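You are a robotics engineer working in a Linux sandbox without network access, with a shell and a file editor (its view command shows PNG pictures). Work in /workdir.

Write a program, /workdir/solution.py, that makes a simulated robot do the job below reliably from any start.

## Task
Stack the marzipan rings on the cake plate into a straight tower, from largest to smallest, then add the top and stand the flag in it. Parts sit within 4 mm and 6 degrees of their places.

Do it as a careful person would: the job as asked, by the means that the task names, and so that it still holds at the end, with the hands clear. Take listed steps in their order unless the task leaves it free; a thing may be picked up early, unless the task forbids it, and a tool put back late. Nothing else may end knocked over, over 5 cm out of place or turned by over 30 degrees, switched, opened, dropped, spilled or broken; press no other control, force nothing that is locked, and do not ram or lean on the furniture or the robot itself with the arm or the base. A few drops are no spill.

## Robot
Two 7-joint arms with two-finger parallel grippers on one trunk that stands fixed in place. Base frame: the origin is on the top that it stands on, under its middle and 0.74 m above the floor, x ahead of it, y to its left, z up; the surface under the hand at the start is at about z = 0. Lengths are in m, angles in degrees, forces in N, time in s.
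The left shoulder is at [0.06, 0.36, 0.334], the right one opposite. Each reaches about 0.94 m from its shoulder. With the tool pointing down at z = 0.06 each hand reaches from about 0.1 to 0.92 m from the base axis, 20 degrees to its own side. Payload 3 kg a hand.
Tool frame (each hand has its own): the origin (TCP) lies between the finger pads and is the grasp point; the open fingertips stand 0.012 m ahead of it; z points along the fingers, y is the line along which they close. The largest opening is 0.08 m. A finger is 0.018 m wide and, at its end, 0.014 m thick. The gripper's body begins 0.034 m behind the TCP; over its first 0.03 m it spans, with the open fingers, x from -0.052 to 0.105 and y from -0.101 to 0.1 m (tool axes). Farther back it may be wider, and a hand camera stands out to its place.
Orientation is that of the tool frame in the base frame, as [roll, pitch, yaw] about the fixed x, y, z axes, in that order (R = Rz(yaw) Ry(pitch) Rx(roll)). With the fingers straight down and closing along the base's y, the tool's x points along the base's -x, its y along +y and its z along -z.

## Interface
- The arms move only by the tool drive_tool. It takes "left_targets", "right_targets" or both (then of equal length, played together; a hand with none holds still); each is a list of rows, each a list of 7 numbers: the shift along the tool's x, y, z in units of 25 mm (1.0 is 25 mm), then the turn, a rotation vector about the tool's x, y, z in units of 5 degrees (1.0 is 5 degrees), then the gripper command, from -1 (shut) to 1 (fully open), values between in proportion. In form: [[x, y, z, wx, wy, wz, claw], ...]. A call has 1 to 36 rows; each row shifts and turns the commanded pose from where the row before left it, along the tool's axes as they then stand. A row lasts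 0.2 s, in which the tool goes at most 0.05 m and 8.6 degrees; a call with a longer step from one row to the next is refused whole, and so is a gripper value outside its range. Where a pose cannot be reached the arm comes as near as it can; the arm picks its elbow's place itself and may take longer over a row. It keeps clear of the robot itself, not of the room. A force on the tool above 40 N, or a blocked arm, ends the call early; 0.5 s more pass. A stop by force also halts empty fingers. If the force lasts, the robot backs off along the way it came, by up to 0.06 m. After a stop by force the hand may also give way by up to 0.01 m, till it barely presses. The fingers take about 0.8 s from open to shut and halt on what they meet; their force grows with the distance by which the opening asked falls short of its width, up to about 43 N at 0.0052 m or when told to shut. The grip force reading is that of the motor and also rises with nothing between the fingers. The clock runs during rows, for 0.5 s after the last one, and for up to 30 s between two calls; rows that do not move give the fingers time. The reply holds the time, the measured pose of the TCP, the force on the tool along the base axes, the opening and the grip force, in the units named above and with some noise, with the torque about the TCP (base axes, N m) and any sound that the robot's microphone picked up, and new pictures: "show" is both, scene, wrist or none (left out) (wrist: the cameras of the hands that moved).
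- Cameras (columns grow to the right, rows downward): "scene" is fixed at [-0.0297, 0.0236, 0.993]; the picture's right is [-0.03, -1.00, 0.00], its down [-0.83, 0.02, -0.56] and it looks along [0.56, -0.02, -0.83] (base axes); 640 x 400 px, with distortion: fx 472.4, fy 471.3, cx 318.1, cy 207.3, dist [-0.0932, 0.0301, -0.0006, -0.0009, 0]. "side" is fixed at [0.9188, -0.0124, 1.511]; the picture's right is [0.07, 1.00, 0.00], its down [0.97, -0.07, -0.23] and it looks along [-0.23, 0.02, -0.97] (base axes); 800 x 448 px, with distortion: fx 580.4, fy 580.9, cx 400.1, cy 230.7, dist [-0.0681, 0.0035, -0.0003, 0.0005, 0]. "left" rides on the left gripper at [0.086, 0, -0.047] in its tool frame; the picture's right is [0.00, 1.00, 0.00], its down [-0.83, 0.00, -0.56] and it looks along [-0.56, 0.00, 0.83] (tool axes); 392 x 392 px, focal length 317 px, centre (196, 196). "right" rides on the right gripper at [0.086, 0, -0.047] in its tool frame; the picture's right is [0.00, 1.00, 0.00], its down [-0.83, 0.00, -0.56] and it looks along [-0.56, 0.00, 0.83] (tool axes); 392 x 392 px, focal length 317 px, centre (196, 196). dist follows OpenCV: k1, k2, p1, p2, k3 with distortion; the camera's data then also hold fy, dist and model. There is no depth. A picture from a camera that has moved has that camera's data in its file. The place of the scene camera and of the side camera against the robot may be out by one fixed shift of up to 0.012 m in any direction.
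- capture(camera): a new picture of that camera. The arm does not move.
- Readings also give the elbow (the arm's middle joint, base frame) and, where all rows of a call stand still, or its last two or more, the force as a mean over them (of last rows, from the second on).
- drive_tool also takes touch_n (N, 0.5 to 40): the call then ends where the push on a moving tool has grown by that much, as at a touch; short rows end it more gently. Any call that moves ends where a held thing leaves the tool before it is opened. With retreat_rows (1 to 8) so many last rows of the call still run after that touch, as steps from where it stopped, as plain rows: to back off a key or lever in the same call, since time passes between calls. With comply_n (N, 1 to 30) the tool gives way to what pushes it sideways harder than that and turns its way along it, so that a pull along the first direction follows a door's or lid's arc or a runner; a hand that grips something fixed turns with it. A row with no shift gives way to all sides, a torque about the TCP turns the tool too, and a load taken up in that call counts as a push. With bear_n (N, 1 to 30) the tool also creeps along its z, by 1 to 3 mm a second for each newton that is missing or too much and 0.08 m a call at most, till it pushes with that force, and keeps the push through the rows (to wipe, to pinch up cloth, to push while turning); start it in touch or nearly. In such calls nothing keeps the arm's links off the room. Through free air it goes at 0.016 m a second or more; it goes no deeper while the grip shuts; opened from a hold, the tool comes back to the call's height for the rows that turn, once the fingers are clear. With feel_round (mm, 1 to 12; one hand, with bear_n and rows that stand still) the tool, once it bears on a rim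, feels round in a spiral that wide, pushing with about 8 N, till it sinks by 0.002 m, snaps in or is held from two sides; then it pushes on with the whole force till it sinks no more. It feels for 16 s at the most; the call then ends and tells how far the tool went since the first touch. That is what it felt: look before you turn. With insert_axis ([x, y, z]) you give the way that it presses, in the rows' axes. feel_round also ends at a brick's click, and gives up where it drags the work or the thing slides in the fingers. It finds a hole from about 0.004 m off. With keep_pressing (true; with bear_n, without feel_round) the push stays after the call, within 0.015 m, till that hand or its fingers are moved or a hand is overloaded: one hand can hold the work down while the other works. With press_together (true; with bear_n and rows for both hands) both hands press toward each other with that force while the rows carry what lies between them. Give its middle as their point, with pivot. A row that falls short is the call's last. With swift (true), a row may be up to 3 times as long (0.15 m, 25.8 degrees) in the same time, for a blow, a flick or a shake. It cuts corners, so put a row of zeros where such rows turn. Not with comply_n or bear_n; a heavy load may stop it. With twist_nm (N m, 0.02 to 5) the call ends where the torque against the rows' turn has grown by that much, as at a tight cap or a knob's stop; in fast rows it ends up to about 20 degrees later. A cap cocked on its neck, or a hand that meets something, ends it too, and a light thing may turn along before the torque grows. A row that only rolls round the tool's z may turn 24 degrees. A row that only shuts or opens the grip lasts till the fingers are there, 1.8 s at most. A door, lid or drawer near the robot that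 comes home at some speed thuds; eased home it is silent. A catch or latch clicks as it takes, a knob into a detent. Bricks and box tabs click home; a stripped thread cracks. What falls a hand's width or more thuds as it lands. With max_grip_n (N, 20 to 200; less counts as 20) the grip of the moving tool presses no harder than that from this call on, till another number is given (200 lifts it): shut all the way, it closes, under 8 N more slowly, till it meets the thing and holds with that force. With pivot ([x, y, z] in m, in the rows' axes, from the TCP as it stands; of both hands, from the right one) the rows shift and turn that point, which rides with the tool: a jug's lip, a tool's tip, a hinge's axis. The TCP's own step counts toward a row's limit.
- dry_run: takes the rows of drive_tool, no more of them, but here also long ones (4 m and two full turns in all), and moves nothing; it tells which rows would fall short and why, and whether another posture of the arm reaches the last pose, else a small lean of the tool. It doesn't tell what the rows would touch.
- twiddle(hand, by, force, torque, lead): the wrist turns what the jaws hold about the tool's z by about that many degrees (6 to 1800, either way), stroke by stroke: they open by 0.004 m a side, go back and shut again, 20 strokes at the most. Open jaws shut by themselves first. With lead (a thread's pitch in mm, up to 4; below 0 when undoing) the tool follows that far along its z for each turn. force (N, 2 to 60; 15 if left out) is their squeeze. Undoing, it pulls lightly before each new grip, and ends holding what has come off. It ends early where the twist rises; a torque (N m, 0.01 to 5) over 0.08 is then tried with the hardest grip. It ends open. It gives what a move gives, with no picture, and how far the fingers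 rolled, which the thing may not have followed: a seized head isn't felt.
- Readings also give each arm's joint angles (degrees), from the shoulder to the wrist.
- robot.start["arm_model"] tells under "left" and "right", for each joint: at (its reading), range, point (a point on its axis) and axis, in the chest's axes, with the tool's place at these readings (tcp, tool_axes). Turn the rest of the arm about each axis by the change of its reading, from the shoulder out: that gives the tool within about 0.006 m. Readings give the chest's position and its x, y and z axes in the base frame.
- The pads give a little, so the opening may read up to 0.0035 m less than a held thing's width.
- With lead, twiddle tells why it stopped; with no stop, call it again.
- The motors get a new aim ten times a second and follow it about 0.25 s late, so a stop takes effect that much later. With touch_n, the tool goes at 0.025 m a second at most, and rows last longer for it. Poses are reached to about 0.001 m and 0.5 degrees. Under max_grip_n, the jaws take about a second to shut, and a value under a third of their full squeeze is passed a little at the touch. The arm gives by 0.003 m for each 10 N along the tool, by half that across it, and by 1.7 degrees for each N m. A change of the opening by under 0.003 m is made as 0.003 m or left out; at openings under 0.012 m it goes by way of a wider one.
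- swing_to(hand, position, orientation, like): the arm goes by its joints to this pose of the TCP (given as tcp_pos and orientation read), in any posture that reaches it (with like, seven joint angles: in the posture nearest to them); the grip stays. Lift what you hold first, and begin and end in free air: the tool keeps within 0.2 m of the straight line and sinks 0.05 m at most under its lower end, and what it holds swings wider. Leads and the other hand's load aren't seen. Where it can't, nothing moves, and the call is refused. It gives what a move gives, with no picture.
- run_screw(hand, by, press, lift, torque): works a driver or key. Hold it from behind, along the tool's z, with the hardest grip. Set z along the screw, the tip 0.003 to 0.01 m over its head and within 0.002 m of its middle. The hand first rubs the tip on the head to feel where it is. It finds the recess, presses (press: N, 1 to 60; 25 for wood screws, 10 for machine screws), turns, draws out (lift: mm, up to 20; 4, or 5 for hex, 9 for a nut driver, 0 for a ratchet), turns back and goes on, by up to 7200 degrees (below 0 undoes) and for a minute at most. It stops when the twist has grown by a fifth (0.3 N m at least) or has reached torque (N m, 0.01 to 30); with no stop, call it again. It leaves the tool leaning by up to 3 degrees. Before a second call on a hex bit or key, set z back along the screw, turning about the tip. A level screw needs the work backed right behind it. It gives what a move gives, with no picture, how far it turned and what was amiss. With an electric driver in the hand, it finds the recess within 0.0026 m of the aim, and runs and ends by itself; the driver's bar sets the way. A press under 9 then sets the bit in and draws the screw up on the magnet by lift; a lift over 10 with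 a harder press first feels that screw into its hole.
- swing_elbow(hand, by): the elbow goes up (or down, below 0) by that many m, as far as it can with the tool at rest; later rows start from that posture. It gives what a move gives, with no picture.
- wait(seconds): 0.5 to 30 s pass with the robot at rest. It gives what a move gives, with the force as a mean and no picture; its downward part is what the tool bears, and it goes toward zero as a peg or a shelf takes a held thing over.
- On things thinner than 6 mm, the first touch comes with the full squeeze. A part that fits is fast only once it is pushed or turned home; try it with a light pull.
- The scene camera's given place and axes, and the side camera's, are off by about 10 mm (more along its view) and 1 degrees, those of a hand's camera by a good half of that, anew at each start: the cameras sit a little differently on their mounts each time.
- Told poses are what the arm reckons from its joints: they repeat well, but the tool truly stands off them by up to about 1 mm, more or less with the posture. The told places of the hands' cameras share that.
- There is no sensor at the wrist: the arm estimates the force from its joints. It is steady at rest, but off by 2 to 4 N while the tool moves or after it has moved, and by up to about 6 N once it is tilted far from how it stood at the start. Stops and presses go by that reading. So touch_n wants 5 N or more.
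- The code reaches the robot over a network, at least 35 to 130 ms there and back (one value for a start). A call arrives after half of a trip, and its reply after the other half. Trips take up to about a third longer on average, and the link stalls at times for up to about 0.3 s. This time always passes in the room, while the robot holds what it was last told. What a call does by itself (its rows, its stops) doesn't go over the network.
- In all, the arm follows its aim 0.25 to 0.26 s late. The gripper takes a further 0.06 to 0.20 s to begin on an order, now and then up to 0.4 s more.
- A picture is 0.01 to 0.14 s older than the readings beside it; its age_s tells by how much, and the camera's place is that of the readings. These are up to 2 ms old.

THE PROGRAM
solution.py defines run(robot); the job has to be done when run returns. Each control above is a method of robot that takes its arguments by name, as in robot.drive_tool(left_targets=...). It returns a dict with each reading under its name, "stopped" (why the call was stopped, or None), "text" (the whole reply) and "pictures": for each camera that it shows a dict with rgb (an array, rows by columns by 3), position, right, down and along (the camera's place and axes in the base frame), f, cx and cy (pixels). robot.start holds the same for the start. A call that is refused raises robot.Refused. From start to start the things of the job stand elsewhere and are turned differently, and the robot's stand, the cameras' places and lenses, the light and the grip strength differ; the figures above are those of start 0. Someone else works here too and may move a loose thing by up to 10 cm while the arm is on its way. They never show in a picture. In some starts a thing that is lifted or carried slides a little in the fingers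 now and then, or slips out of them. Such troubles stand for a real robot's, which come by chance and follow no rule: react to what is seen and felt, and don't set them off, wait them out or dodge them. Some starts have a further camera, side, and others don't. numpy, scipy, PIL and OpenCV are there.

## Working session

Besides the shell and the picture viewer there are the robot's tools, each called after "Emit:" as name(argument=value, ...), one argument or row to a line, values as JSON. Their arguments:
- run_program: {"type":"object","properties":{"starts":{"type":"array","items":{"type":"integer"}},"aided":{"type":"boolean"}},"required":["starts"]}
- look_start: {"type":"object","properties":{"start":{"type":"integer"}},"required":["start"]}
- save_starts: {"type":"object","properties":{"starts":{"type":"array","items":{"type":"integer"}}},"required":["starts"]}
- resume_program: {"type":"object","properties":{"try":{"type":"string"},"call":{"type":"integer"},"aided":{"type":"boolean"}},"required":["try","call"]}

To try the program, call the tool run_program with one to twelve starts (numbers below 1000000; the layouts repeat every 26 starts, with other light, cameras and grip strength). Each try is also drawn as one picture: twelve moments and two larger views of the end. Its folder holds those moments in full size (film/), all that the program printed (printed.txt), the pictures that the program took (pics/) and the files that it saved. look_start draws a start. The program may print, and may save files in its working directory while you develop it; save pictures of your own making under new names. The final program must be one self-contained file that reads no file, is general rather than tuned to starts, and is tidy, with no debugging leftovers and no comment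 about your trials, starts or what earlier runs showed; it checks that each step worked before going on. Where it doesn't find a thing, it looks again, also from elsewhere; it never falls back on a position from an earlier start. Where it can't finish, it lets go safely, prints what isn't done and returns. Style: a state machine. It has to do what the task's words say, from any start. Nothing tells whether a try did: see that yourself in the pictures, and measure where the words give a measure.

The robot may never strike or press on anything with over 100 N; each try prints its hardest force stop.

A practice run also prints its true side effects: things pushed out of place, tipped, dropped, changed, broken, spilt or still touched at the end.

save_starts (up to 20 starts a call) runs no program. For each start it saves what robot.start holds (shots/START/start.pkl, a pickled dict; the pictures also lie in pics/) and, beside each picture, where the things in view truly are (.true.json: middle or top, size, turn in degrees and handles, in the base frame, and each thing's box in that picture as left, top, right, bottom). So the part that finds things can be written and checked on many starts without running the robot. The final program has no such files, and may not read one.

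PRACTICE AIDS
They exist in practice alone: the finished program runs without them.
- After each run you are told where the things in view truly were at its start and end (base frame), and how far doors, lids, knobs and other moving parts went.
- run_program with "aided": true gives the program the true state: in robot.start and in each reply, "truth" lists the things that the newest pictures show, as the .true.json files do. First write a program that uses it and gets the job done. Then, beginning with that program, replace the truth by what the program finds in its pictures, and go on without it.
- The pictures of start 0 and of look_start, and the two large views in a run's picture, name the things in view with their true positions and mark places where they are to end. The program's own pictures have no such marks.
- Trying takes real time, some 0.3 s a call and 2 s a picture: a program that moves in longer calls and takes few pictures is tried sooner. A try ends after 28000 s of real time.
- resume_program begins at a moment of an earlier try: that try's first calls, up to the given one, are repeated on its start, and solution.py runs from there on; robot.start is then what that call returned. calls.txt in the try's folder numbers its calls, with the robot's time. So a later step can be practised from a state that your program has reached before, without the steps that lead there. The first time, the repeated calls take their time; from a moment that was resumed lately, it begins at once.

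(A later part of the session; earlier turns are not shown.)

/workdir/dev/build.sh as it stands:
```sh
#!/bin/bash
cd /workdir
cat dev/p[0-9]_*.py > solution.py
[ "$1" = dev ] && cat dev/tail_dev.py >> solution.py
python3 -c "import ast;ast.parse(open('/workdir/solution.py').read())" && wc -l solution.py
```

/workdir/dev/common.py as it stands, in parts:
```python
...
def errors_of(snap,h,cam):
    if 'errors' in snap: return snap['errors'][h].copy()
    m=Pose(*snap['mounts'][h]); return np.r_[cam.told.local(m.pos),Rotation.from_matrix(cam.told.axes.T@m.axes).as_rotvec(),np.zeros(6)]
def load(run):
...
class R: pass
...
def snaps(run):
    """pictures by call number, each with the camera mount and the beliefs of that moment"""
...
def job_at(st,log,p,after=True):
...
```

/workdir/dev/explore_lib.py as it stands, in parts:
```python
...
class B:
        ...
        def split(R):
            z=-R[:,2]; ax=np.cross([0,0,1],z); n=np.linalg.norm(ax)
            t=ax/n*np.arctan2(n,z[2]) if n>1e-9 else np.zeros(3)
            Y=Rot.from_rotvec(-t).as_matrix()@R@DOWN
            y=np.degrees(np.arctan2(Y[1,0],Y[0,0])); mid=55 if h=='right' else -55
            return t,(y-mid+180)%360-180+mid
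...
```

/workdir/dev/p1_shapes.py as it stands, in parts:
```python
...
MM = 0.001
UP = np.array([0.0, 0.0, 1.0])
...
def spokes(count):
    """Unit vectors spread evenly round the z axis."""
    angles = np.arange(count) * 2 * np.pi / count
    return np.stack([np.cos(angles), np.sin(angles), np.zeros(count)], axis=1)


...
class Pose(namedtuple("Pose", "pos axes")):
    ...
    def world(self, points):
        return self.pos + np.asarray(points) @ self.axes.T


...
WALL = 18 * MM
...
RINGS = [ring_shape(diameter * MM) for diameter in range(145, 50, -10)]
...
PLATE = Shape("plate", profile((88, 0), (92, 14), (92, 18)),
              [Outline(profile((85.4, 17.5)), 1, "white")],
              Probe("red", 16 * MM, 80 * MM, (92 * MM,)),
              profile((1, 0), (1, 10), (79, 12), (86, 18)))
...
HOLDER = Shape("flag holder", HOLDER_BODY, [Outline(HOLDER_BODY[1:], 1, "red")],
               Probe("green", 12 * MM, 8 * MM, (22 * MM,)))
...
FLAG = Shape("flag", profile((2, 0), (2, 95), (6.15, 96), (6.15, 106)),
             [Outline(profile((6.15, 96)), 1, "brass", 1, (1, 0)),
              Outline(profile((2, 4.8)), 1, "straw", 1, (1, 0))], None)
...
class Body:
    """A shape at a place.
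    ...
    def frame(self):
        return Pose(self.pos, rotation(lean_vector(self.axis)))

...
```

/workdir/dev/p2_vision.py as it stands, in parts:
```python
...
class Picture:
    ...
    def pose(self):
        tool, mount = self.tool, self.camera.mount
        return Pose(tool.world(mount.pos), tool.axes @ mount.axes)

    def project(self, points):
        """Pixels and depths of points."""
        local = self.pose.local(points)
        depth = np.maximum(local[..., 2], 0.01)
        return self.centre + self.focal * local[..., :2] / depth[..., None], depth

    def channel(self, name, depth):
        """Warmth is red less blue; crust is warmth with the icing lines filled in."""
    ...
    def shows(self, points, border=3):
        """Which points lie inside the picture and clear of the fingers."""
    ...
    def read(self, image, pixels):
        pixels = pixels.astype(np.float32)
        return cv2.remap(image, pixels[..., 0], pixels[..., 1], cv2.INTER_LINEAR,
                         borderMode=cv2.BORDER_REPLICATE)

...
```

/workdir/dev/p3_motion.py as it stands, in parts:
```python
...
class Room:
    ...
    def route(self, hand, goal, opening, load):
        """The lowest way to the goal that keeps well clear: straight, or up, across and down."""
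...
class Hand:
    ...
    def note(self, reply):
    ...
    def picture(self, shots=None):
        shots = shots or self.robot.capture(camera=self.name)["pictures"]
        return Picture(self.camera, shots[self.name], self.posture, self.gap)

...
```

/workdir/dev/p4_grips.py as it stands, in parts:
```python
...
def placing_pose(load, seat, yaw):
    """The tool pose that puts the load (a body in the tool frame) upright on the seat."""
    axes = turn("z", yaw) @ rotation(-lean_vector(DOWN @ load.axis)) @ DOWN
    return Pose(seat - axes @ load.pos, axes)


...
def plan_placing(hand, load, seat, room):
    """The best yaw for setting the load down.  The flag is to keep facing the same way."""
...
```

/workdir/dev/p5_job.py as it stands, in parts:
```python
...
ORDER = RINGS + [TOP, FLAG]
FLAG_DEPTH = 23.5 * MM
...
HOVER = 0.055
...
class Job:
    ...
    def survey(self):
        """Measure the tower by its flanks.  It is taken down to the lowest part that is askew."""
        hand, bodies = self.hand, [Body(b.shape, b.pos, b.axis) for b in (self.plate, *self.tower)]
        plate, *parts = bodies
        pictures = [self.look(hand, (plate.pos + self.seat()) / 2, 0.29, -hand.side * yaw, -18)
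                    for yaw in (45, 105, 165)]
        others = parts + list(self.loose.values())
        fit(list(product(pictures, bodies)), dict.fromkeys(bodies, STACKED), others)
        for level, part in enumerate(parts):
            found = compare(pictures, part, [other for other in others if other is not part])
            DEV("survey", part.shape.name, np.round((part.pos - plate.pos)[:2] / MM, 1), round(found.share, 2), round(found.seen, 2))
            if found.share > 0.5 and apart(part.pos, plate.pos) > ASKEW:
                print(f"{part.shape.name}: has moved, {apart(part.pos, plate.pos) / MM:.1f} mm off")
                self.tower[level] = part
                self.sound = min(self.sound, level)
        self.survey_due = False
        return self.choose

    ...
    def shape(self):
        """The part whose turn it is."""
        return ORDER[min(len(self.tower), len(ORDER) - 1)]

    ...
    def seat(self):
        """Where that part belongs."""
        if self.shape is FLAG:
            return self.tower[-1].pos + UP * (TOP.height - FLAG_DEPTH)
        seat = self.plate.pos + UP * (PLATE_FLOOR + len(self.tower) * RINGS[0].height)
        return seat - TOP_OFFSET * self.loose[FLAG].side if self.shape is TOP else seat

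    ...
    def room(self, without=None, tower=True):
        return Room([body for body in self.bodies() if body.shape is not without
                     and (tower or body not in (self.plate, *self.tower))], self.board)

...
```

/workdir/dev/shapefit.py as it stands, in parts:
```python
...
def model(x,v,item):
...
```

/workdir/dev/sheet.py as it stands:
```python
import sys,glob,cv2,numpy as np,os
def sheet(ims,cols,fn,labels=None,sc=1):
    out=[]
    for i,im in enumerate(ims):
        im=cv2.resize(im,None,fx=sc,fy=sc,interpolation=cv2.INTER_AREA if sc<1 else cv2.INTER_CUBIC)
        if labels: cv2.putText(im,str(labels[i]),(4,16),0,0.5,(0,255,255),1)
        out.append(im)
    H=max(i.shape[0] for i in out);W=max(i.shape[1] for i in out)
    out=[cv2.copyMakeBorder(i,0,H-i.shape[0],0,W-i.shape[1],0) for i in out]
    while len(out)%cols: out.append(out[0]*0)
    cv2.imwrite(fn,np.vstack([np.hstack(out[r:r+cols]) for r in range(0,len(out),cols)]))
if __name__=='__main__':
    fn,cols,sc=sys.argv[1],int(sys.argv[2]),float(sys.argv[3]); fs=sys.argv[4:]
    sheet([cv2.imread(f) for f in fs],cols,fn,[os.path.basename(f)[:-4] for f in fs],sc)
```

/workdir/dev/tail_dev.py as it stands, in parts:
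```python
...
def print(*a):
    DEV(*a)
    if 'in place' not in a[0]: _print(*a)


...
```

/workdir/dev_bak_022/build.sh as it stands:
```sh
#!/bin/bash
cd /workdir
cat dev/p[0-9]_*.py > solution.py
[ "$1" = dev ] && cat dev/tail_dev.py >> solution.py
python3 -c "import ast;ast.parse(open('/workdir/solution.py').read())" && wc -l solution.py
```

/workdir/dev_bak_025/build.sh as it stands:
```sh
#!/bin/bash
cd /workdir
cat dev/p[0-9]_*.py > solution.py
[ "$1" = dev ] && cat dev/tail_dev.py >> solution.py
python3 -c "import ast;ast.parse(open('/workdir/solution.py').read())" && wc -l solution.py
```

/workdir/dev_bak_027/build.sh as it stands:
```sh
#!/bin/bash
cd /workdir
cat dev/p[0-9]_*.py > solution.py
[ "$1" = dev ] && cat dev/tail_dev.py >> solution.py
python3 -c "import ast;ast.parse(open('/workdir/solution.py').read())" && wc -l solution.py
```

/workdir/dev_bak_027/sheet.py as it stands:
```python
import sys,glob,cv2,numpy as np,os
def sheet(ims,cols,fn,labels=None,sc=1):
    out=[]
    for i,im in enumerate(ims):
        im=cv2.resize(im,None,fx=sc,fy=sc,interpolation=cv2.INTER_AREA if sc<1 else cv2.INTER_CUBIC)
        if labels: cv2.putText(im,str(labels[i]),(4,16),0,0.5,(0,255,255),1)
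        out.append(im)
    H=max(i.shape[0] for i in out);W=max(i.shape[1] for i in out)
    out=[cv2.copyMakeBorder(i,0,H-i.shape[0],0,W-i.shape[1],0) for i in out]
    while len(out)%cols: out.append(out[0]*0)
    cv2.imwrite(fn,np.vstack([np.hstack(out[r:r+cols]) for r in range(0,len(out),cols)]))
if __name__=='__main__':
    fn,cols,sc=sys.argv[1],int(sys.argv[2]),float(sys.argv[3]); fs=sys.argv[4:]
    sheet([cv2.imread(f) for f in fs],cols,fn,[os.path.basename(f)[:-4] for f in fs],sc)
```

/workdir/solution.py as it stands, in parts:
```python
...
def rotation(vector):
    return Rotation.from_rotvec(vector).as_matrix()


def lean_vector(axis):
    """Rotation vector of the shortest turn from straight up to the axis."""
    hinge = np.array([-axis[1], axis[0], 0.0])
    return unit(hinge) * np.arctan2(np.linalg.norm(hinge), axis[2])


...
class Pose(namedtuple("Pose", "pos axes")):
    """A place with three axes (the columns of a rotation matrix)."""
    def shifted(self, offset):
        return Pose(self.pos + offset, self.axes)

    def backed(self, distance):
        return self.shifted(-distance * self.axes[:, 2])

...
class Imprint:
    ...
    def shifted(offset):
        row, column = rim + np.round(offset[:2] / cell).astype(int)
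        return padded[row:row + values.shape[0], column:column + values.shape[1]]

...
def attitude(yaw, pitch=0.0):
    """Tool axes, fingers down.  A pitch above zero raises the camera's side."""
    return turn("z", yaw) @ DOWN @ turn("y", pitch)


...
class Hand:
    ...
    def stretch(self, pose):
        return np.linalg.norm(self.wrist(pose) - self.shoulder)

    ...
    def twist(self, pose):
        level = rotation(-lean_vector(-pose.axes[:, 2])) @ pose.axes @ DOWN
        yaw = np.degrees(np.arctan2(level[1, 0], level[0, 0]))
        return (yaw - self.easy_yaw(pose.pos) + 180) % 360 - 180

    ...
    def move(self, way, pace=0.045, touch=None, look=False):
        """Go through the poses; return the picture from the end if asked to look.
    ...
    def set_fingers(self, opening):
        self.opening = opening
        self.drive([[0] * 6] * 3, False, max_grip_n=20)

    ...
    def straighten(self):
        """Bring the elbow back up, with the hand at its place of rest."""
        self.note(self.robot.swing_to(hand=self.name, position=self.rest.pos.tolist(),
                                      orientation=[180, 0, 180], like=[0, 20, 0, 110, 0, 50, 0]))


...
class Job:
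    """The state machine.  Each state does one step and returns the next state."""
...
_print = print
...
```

```bash
cd /workdir; python3 /tmp/acc.py $(ls runs | grep '^027') 2>&1 | grep '^top\|^027\|rms'; grep '^survey top\|^top:' runs/027*/dev.txt
```

```text
027_start64
top          r true off [ 0.35 -1.37] est at release [ 1.06 -0.77] verify [-0.08 -0.88] plate err [-0.14 -0.46] part err [ 0.03 -0.03] z 192.1
027_start75
top          l true off [-0.6  -0.76] est at release [-0.2  -1.01] verify [-0.46 -1.28] plate err [0.19 1.3 ] part err [0.7  1.06] z 192.6
top          l true off [-2.06 -0.87] est at release [-0.78 -2.  ] verify [-1.83 -1.58] plate err [0.52 1.24] part err [0.78 0.56] z 192.7
027_start77
top          l true off [-0.98 -0.17] est at release [-1.43 -0.04] verify [-2.08 -0.31] plate err [ 0.78 -0.71] part err [ 0.2  -0.67] z 192.3
027_start78
top          r true off [ 1.88 -0.69] est at release [ 1.02 -0.53] verify [ 1.84 -0.41] plate err [0.09 0.13] part err [0.26 0.22] z 192.2
027_start79
top          r true off [ 0.64 -0.73] est at release [ 0.33 -1.26] verify [ 0.54 -1.33] plate err [-0.43  0.17] part err [-0.54 -0.82] z 192.3
027_start80
top          l true off [-1.95 -0.35] est at release [-1.3  -0.22] verify [-2.43 -0.3 ] plate err [0.51 0.66] part err [0.14 0.62] z 192.2
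027_start81
top          l true off [0. 0.] est at release [-0.57 -1.24] verify [-0.27 -1.  ] plate err [0.2  0.87] part err [ 0.09 -0.42] z 192.2
027_start82
top          r true off [ 1.54 -1.62] est at release [ 0.93 -0.76] verify [ 1.47 -1.33] plate err [ 1.05 -0.61] part err [ 0.84 -0.2 ] z 192.4
145 mm ring [-0.01  0.02  0.05 -0.1  -0.09 -0.14 -0.36  0.11 -0.18 -0.2 ] rms 0.93
135 mm ring [-0.05  0.2   0.12 -0.15  0.14  0.11 -0.01  0.32  0.24  0.26] rms 1.0
125 mm ring [-0.08  0.42  0.13  0.05  0.15  0.31 -0.24  0.01  0.25 -0.15] rms 1.17
115 mm ring [-0.05  0.38 -0.09  0.02 -0.21  0.36  0.16  0.43  0.01  0.47] rms 0.87
105 mm ring [ 0.14  0.42  0.05 -0.04  0.04  0.25 -0.    0.02  0.01 -0.31] rms 0.94
95 mm ring [ 0.27  0.56  0.04  0.01  0.    0.28  0.11  0.4  -0.06  0.22] rms 1.0
85 mm ring [ 0.18 -0.04  0.02 -0.07 -0.03  0.06  0.27 -0.03  0.15  0.08] rms 0.67
75 mm ring [ 0.3   0.11 -0.19 -0.12 -0.37 -0.03  0.4   0.54 -0.27  0.44] rms 0.94
65 mm ring [ 0.43  0.07 -0.08 -0.04  0.2   0.06  0.21 -0.03 -0.01 -0.06] rms 0.94
55 mm ring [ 0.49  0.27 -0.08 -0.05 -0.13 -0.01  0.62  0.42  0.02  0.27] rms 0.82
top [-0.13 -0.73 -0.1  -0.87 -0.37 -0.94  0.31  0.29  0.28  0.04] rms 1.59
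flag [ 0.35  1.22 -0.4  -0.14  0.18 -0.19  0.44  0.44 -0.22 -0.96] rms 2.71
runs/027_start64/dev.txt:top: in place, 1.2 mm and 0.0 degrees off
runs/027_start64/dev.txt:survey top [ 1.  -0.4] 0.89 2.13
runs/027_start75/dev.txt:top: in place, 0.5 mm and 0.0 degrees off
runs/027_start75/dev.txt:survey top [-0.4 -0.8] 0.8 2.13
runs/027_start75/dev.txt:top: in place, 1.1 mm and 0.0 degrees off
runs/027_start75/dev.txt:survey top [ 0.8 -2.1] 0.78 2.12
runs/027_start77/dev.txt:top: in place, 0.8 mm and 0.0 degrees off
runs/027_start77/dev.txt:survey top [ 0.1 -1.5] 0.75 2.17
runs/027_start78/dev.txt:top: in place, 0.6 mm and 0.0 degrees off
runs/027_start78/dev.txt:survey top [-0.4 -1.9] 0.88 2.13
runs/027_start79/dev.txt:top: in place, 0.5 mm and 0.0 degrees off
runs/027_start79/dev.txt:survey top [ 0.5 -1.3] 0.86 2.12
runs/027_start80/dev.txt:top: in place, 1.2 mm and 0.0 degrees off
runs/027_start80/dev.txt:survey top [-0.1 -2.5] 0.79 2.17
runs/027_start81/dev.txt:top: in place, 0.6 mm and 0.0 degrees off
runs/027_start81/dev.txt:survey top [-0.6 -0.8] 0.75 2.14
runs/027_start82/dev.txt:top: in place, 0.9 mm and 0.0 degrees off
runs/027_start82/dev.txt:survey top [ 0.6 -1.9] 0.91 2.12
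```

```bash
cd /workdir; sed -i 's/if found.share > 0.5 and apart(part.pos, plate.pos) > ASKEW:/if found.good(seen=0) and apart(part.pos, plate.pos) > ASKEW:/' dev/p5_job.py; grep -H 'left the tool' runs/*/dev.txt | sed 's/runs.//; s/.dev.txt://; s/cpu=[0-9.]* //; s/o=.*gap/gap/; s/q=\[[^]]*\]//' | cut -c1-170
```

```text
022_start52   [117] t=299.7 grasp 85 mm ring r 5 p=[0.4858, -0.1604, 0.0618] gap=0.015 0.0  stopped in row 5 (right hand): the held thing left the tool; the commanded pos
022_start54   [103] t=260.9 grasp 95 mm ring l 5 p=[0.672, 0.3917, 0.0617] gap=0.0146 0.0  stopped in row 5 (left hand): the held thing left the tool; the commanded pose 
024_start64   [85] t=234.2 grasp 115 mm ring l 5 p=[0.6094, 0.445, 0.0607] gap=0.0148 0.0  stopped in row 4 (left hand): the held thing left the tool; the commanded pose 
024_start64   [177] t=463.6 grasp 85 mm ring r 5 p=[0.7657, -0.2052, 0.0617] gap=0.0152 0.1  stopped in row 5 (right hand): the held thing left the tool; the commanded po
024_start65   [39] t=116.1 carry/travel 135 mm ring l 12 p=[0.5331, 0.1827, 0.095] gap=0.0154 0.0  stopped in row 5 (left hand): the held thing left the tool; the command
024_start65   [51] t=146.2 carry/travel 135 mm ring l 12 p=[0.5423, 0.2269, 0.0918] gap=0.0145 0.2  stopped in row 4 (left hand): the held thing left the tool; the comman
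026_start73   [59] t=162.0 carry/travel 115 mm ring l 27 p=[0.5198, -0.0142, 0.2482] gap=0.0143 0.0  stopped in row 21 (left hand): the held thing left the tool; the comm
026_start74   [114] t=269.9 carry/travel 75 mm ring l 17 p=[0.4889, -0.0002, 0.2027] gap=0.0148 0.0  stopped in row 13 (left hand): the held thing left the tool; the comm
026_start75   [19] t=69.7 grasp 145 mm ring r 5 p=[0.4333, -0.3761, 0.0629] gap=0.0146 0.1  stopped in row 5 (right hand): the held thing left the tool; the commanded pos
027_start78   [45] t=127.8 grasp 125 mm ring r 5 p=[0.6195, -0.3823, 0.0663] gap=0.0148 0.1  stopped in row 4 (right hand): the held thing left the tool; the commanded po
027_start81   [45] t=124.5 grasp 125 mm ring r 5 p=[0.686, -0.3295, 0.0616] gap=0.0146 0.0  stopped in row 5 (right hand): the held thing left the tool; the commanded pos
027_start82   [119] t=303.0 grasp 75 mm ring l 5 p=[0.6716, 0.2248, 0.0607] gap=0.0147 0.1  stopped in row 4 (left hand): the held thing left the tool; the commanded pose
```

```bash
cd /workdir; cat > /tmp/routes.py <<'E'
import sys; sys.path.insert(0,'/workdir/dev')
exec(open('/workdir/dev/common.py').read())
class P: pass
def carries(run):
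    st,log=pickle.load(open(f'/workdir/runs/{run}/log.pkl','rb'))
    S={x.name:x for x in ORDER+[PLATE,HOLDER]}
    for k,(tag,r) in enumerate(log):
        if tag.startswith('carry/travel') and log[k-1][0].startswith('grasp'):
            p=P(); p.after={S[n]:Body(S[n],a,b) for n,a,b in r['snap']['bodies']}
            job=job_at(st,log,p)
            for h in job.hands: h.note(log[k-1][1]); h.camera.errors=errors_of(r['snap'],h.name,h.camera)
            job.hand=[h for h in job.hands if h.holding][0]; job.hand.opening=job.hand.gap
            l=r['snap']['load']; job.load=Body(S[l[0]],l[1],l[2])
            if job.load.shape is FLAG: job.load.side=job.board.axes[:,1]@job.hand.pose.axes
            yield job
if __name__=='__main__':
  for run in sys.argv[1:]:
    out=[]
    for job in carries(run):
        hand=job.hand
        yaw = plan_placing(hand, job.load, job.seat(), job.room(job.shape, tower=False))
        above = job.seat() + UP * (FLAG_DEPTH + 0.03 if job.shape is FLAG else HOVER)
        goal=placing_pose(job.load, above, yaw)
        way=job.room().route(hand,goal,hand.gap,job.load)
        out.append('%s:%d/%d(%d)'%(job.shape.name.split()[0],max(w.pos[2] for w in way)*1000,goal.pos[2]*1000,len(way)))
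    print(run,' '.join(out))
E
python3 /tmp/routes.py 026_start73 026_start74 $(ls runs | grep '^027')
```

```text
026_start73 145:183/94(3) 135:109/109(2) 125:126/126(2) 115:247/145(3)
026_start74 145:94/94(2) 135:109/109(2) 125:126/126(2) 115:143/143(2) 105:160/160(2) 95:177/177(2) 85:194/194(2) 75:211/211(2) 75:211/211(2) 75:211/211(1)
027_start64 145:155/95(3) 135:108/108(2) 125:125/125(2) 115:142/142(2) 105:160/160(2) 95:178/178(1) 85:194/194(2) 75:211/211(2) 65:228/228(2) 55:245/245(2) top:264/264(2) flag:352/352(2)
027_start75 145:152/94(3) 135:109/109(2) 125:126/126(2) 115:143/143(2) 105:160/160(2) 95:177/177(2) 85:194/194(2) 75:211/211(2) 65:228/228(2) 55:245/245(2) top:264/264(2) 85:194/194(1) 75:211/211(2) 65:228/228(2) 55:245/245(2) top:262/262(2) flag:417/352(3)
027_start77 145:213/94(3) 135:109/109(2) 125:126/126(2) 115:143/143(2) 105:160/160(2) 95:177/177(2) 85:194/194(2) 75:211/211(2) 65:228/228(2) 55:245/245(2) top:262/262(2) flag:448/351(3)
027_start78 145:146/93(3) 135:109/109(2) 125:126/126(1) 115:205/143(3) 105:160/160(2) 95:177/177(2) 85:194/194(2) 75:211/211(2) 65:228/228(2) 55:245/245(2) top:262/262(2) flag:417/351(3)
027_start79 145:98/94(3) 135:109/109(2) 125:126/126(2) 115:275/145(3) 105:160/160(2) 95:177/177(2) 85:194/194(2) 75:211/211(2) 65:228/228(2) 55:246/246(2) top:264/264(2) flag:417/351(3)
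027_start80 145:182/94(3) 135:109/109(2) 125:126/126(2) 115:143/143(2) 105:160/160(2) 95:177/177(2) 85:194/194(2) 75:211/211(2) 65:228/228(2) 55:245/245(2) top:263/263(2) flag:419/351(3)
027_start81 145:94/93(3) 135:108/108(2) 125:125/125(2) 115:144/144(2) 105:160/160(2) 95:177/177(2) 85:194/194(2) 75:211/211(2) 65:228/228(2) 55:245/245(2) top:263/263(2) flag:418/351(3)
027_start82 145:94/94(2) 135:109/109(2) 125:126/126(1) 115:144/144(2) 105:160/160(2) 95:177/177(2) 85:194/194(2) 75:211/211(2) 65:229/229(2) 55:246/246(2) top:262/262(2) flag:417/351(3)
```

```bash
cd /workdir; cat > /tmp/ice.py <<'E'
import sys; sys.path.insert(0,'/workdir/dev')
exec(open('/workdir/dev/common.py').read())
def iced(picture, ring, others):
    middle = ring.shape.radius - WALL / 2
    points = ring.frame.world(np.concatenate([spokes(300) * (middle + out*MM) + UP * 15 * MM for out in (-2, 0, 2, 4)]))
    keep=picture.shows(points)
    v = picture.read(picture.channel("icing", 1), picture.project(points[keep])[0][None])[0]
    return keep.mean(), np.percentile(v,[10,50,80,90,95])
if __name__=='__main__':
  for run in sys.argv[1:]:
    S=snaps(run); R=[]
    for n,p in S.items():
        if p.tag.startswith('inspect/look') and 'ring' in p.tag:
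            sh=[s for s in RINGS if p.tag.endswith(' '+s.name)][0]
            if sh not in p.after: continue
            k,q=iced(p,p.after[sh],()); R.append((q[3]-q[0],n,sh.name[:3],q))
    R.sort(key=lambda r:r[0])
    print(run,' | '.join(f'{n} {nm} {d:.2f} {q}' for d,n,nm,q in R[:3]),'max %.2f'%R[-1][0])
E
python3 /tmp/ice.py $(ls runs | grep '^02[5-7]')
```

```text
025_start60 39 125 0.24 [0.29 0.34 0.4  0.54 0.64] | 66 115 0.26 [0.32 0.39 0.48 0.58 0.65] | 162 65  0.26 [0.27 0.32 0.38 0.53 0.64] max 0.30Traceback (most recent call last):
  File "/tmp/ice.py", line 11, in <module>
    S=snaps(run); R=[]
  File "<string>", line 77, in snaps
  File "<string>", line 9, in posture_of
TypeError: 'list' object is not callable
```

```bash
cd /workdir; sed -i 's/R=\[\]/Q=[]/; s/R\.append/Q.append/; s/R\.sort/Q.sort/; s/in R\[:3\]/in Q[:2]/; s/%R\[-1\]/%Q[-1]/' /tmp/ice.py; python3 /tmp/ice.py $(ls runs | grep '^02[5-7]')
```

```text
025_start60 39 125 0.24 [0.29 0.34 0.4  0.54 0.64] | 66 115 0.26 [0.32 0.39 0.48 0.58 0.65] max 0.30
025_start61 39 125 0.22 [0.34 0.4  0.47 0.56 0.65] | 13 145 0.24 [0.34 0.39 0.45 0.58 0.71] max 0.32
025_start64 54 125 0.25 [0.23 0.27 0.34 0.48 0.59] | 81 115 0.26 [0.24 0.3  0.36 0.5  0.62] max 0.31Traceback (most recent call last):
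  File "/tmp/ice.py", line 18, in <module>
    print(run,' | '.join(f'{n} {nm} {d:.2f} {q}' for d,n,nm,q in Q[:2]),'max %.2f'%Q[-1][0])
                                                                                   ~^^^^
IndexError: list index out of range
```

```bash
cd /workdir; python3 /tmp/ice.py $(ls runs | grep '^02[6-7]' | grep -v 026_start64)
```

```text
026_start66 14 145 0.25 [0.25 0.31 0.36 0.5  0.6 ] | 40 125 0.26 [0.25 0.3  0.37 0.51 0.63] max 0.35
026_start67 14 145 0.24 [0.28 0.33 0.39 0.52 0.63] | 70 105 0.24 [0.27 0.32 0.37 0.51 0.68] max 0.33
026_start68 14 145 0.28 [0.24 0.28 0.39 0.51 0.58] | 53 115 0.29 [0.26 0.32 0.42 0.56 0.65] max 0.32
026_start69 40 125 0.24 [0.27 0.33 0.41 0.52 0.58] | 14 145 0.25 [0.27 0.32 0.4  0.51 0.61] max 0.31
026_start70 53 115 0.24 [0.22 0.29 0.34 0.46 0.56] | 27 135 0.24 [0.23 0.32 0.37 0.47 0.58] max 0.32
026_start71 53 115 0.28 [0.28 0.35 0.43 0.56 0.67] | 134 55  0.29 [0.28 0.34 0.44 0.57 0.67] max 0.35
026_start72 53 115 0.24 [0.19 0.24 0.29 0.43 0.56] | 27 135 0.24 [0.19 0.28 0.34 0.43 0.55] max 0.30
026_start73 14 145 0.26 [0.33 0.37 0.47 0.59 0.68] | 40 125 0.27 [0.33 0.37 0.46 0.6  0.65] max 0.38
026_start74 144 75  0.07 [0.22 0.26 0.28 0.29 0.29] | 150 75  0.07 [0.25 0.29 0.32 0.33 0.33] max 0.29
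026_start75 22 145 0.28 [0.22 0.26 0.37 0.49 0.58] | 14 145 0.28 [0.22 0.27 0.37 0.5  0.6 ] max 0.34
026_start76 14 145 0.27 [0.3  0.36 0.44 0.57 0.66] | 53 125 0.28 [0.29 0.35 0.42 0.56 0.64] max 0.33
027_start64 62 115 0.25 [0.24 0.3  0.36 0.48 0.61] | 49 125 0.26 [0.22 0.27 0.34 0.48 0.59] max 0.33
027_start75 14 145 0.28 [0.22 0.27 0.37 0.5  0.6 ] | 53 115 0.30 [0.24 0.29 0.38 0.54 0.66] max 0.35
027_start77 27 135 0.25 [0.25 0.32 0.41 0.5  0.55] | 131 55  0.27 [0.26 0.33 0.43 0.53 0.58] max 0.30
027_start78 51 125 0.19 [0.27 0.33 0.38 0.47 0.6 ] | 14 145 0.20 [0.26 0.3  0.35 0.46 0.59] max 0.29
027_start79 14 145 0.24 [0.3  0.35 0.41 0.54 0.62] | 133 55  0.25 [0.27 0.35 0.4  0.53 0.66] max 0.29
027_start80 14 145 0.26 [0.28 0.33 0.41 0.54 0.69] | 40 125 0.26 [0.29 0.34 0.42 0.55 0.64] max 0.33
027_start81 64 115 0.23 [0.14 0.19 0.24 0.37 0.55] | 90 95  0.25 [0.15 0.2  0.26 0.4  0.54] max 0.33
027_start82 14 145 0.26 [0.22 0.28 0.36 0.47 0.55] | 125 75  0.27 [0.27 0.34 0.44 0.54 0.6 ] max 0.36
```

```bash
cd /workdir; cat > dev/extra_meet.py <<'E'

def _run(self):
    L, Rr = self.hands
    _print([ (np.round(r)).tolist() for r in L.model['range']])
    for h in self.hands:
        h.move([h.pose.shifted(UP * 0.1), h.rest])
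    def pose(h, yaw, gap, x=0.55, z=0.38, off=0.0):
        axes = rotation(lean_vector(np.array([0, h.side, 0.0]))) @ attitude(yaw)
        return Pose(np.array([x, h.side * gap, z]) + off * axes[:, 1], axes)
    for x in (0.55, 0.65):
      for ya, yb in ((0, 0), (-90, 90), (-45, 45), (-90, 0), (45, 45)):
        for h, yaw in ((L, ya), (Rr, yb)):
            self.hand = h
            try:
                g = pose(h, yaw, 0.0 if h is L else 0.06, x)
                h.move([g])
                _print(x, h.name, yaw, 'ok', [round(q) for q in h.joints], 'twist', round(h.twist(g)), 'stretch', round(h.stretch(g), 2), 'elbow', h.elbow, round(h.elbow_swing))
            except Setback as e:
                _print(x, h.name, yaw, e, [round(q) for q in h.joints], h.pose.pos)
        try:
            Rr.move([pose(Rr, yb, 0.03, x)], touch=8)
            _print('  near', np.round(Rr.pose.pos, 3))
        except Setback as e:
            _print('  near', e)
        for h in (Rr, L):
            self.hand = h
            try:
                h.move([h.pose.backed(0.08), h.rest])
            except Setback as e:
                _print('  back', e)
            if h.contorted: _print('  contorted', h.name, [round(q) for q in h.joints]); h.straighten()
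    L.set_fingers(0.018); Rr.set_fingers(0.028)
    L.move([pose(L, -45, 0.0, off=0.028)]); Rr.move([pose(Rr, 45, 0.06, off=0.028)], look=True)
    g = pose(Rr, 45, 0.017, off=0.028)
    _print(Rr.pose.pos, L.pose.pos)
    Rr.move([g], touch=8, look=True)
    _print('final', Rr.pose.pos - g.pos)
Job.run = _run
E
dev/build.sh dev; cat dev/extra_meet.py >> solution.py
```

```text
1766 solution.py
```

Emit:
run_program(
  starts=[74],
  aided=true,
)

```text
start 74: the program ran to its end; ended at 257 s after 57 calls; force stops 0; side effects: none; picture: runs/028_start74/film.png
truly, at the start (base frame, m): blue-rimmed cake plate middle [0.474, -0.064, 0.02], turned 88.0 degrees; marzipan ring middle [0.419, -0.453, 0.02], turned 104.0 degrees; marzipan ring middle [0.435, 0.122, 0.02], turned 88.0 degrees; marzipan ring middle [0.636, -0.464, 0.02], turned -34.0 degrees; marzipan ring middle [0.431, 0.363, 0.02], turned -82.0 degrees; marzipan ring middle [0.413, -0.242, 0.02], turned 88.0 degrees; marzipan ring middle [0.634, 0.335, 0.02], turned -17.0 degrees; marzipan ring middle [0.534, -0.241, 0.02], turned 95.0 degrees; marzipan ring middle [0.601, 0.162, 0.02], turned 88.0 degrees; marzipan ring middle [0.687, -0.198, 0.019], turned 1.0 degrees; marzipan ring middle [0.633, 0.066, 0.02], turned 88.0 degrees; marzipan top middle [0.698, -0.114, 0.02], turned 130.0 degrees; cake flag middle [0.646, 0.002, 0.064], turned 88.0 degrees; cake board middle [0.519, -0.065, 0.013], turned 88.0 degrees
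truly, at the end (base frame, m): blue-rimmed cake plate middle [0.474, -0.064, 0.02], turned 88.0 degrees; marzipan ring middle [0.419, -0.453, 0.02], turned 104.0 degrees; marzipan ring middle [0.435, 0.122, 0.02], turned 88.0 degrees; marzipan ring middle [0.636, -0.464, 0.02], turned -34.0 degrees; marzipan ring middle [0.431, 0.363, 0.02], turned -82.0 degrees; marzipan ring middle [0.413, -0.242, 0.02], turned 88.0 degrees; marzipan ring middle [0.634, 0.335, 0.02], turned -17.0 degrees; marzipan ring middle [0.534, -0.241, 0.02], turned 95.0 degrees; marzipan ring middle [0.601, 0.162, 0.02], turned 88.0 degrees; marzipan ring middle [0.687, -0.198, 0.019], turned 1.0 degrees; marzipan ring middle [0.633, 0.066, 0.02], turned 88.0 degrees; marzipan top middle [0.698, -0.114, 0.02], turned 130.0 degrees; cake flag middle [0.646, 0.002, 0.064], turned 88.0 degrees; cake board middle [0.519, -0.065, 0.013], turned 88.0 degrees
.0, 164.0], [6.0, 174.0], [-164.0, 164.0], [-33.0, 179.0], [-209.0, 119.0]]
0.55 left 0 ok [11, 6, 9, 127, 103, 75, -44] twist 81 stretch 0.43 elbow [0.169  0.3249 0.64  ] 1
0.55 right 0 ok [1, 4, 11, 130, 98, 81, -44] twist -76 stretch 0.41 elbow [ 0.1599 -0.342   0.645 ] 1
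  near [ 0.55  -0.03   0.379]
0.55 left -90 ok [9, 6, 11, 127, 103, 75, -134] twist -9 stretch 0.43 elbow [0.168  0.327  0.6401] 1
0.55 right 90 ok [0, 4, 12, 130, 98, 80, -134] twist 14 stretch 0.41 elbow [ 0.1599 -0.342   0.6449] 1
  near [ 0.55  -0.03   0.381]
0.55 left -45 ok [9, 6, 11, 126, 103, 75, -89] twist 36 stretch 0.43 elbow [0.17   0.327  0.6402] 2
0.55 right 45 ok [2, 3, 11, 130, 98, 80, -89] twist -31 stretch 0.41 elbow [ 0.159  -0.3409  0.645 ] 1
  near [ 0.55 -0.03  0.38]
0.55 left -90 ok [7, 6, 13, 126, 103, 74, -135] twist -9 stretch 0.43 elbow [0.17   0.3269 0.6398] 2
0.55 right 0 ok [3, 3, 10, 130, 98, 80, -44] twist -76 stretch 0.41 elbow [ 0.1579 -0.3412  0.645 ] 1
  near [ 0.55  -0.029  0.38 ]
0.55 left 45 ok [9, 6, 11, 126, 103, 75, 1] twist 126 stretch 0.43 elbow [0.17   0.3271 0.64  ] 2
0.55 right 45 ok [2, 3, 10, 130, 98, 81, -89] twist -31 stretch 0.41 elbow [ 0.1579 -0.3411  0.6448] 1
  near [ 0.55 -0.03  0.38]
0.65 left 0 ok [4, 21, 15, 107, 96, 73, -39] twist 76 stretch 0.53 elbow [0.247  0.3269 0.6001] 5
0.65 right 0 ok [-6, 19, 18, 110, 92, 78, -38] twist -72 stretch 0.51 elbow [ 0.24   -0.3531  0.607 ] 6
  near [ 0.65 -0.03  0.38]
0.65 left -90 ok [-1, 21, 20, 107, 95, 72, -129] twist -14 stretch 0.53 elbow [0.2479 0.3352 0.6   ] 7
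0.65 right 90 ok [-9, 19, 22, 110, 92, 77, -129] twist 18 stretch 0.51 elbow [ 0.2389 -0.3578  0.6069] 7
  near [ 0.65 -0.03  0.38]
0.65 left -45 ok [-1, 22, 20, 107, 96, 71, -84] twist 31 stretch 0.53 elbow [0.2489 0.3338 0.5991] 7
0.65 right 45 ok [-7, 19, 20, 110, 92, 77, -84] twist -27 stretch 0.51 elbow [ 0.2398 -0.3551  0.6069] 6
  near [ 0.65 -0.03  0.38]
0.65 left -90 ok [-3, 22, 23, 107, 95, 71, -129] twist -14 stretch 0.53 elbow [0.2499 0.3389 0.5988] 8
0.65 right 0 ok [-6, 19, 18, 110, 93, 78, -39] twist -72 stretch 0.51 elbow [ 0.2391 -0.3529  0.6071] 6
  near [ 0.651 -0.03   0.379]
0.65 left 45 ok [1, 22, 18, 107, 96, 72, 6] twist 121 stretch 0.53 elbow [0.2493 0.3322 0.5992] 7
0.65 right 45 ok [-7, 19, 20, 110, 92, 77, -84] twist -27 stretch 0.51 elbow [ 0.2398 -0.3551  0.6061] 6
  near [ 0.65 -0.03  0.38]
[ 0.5323 -0.0589  0.4004] [ 5.706e-01 -3.000e-04  3.598e-01]
final [-0.00050101 -0.0002     -0.00059899]
```

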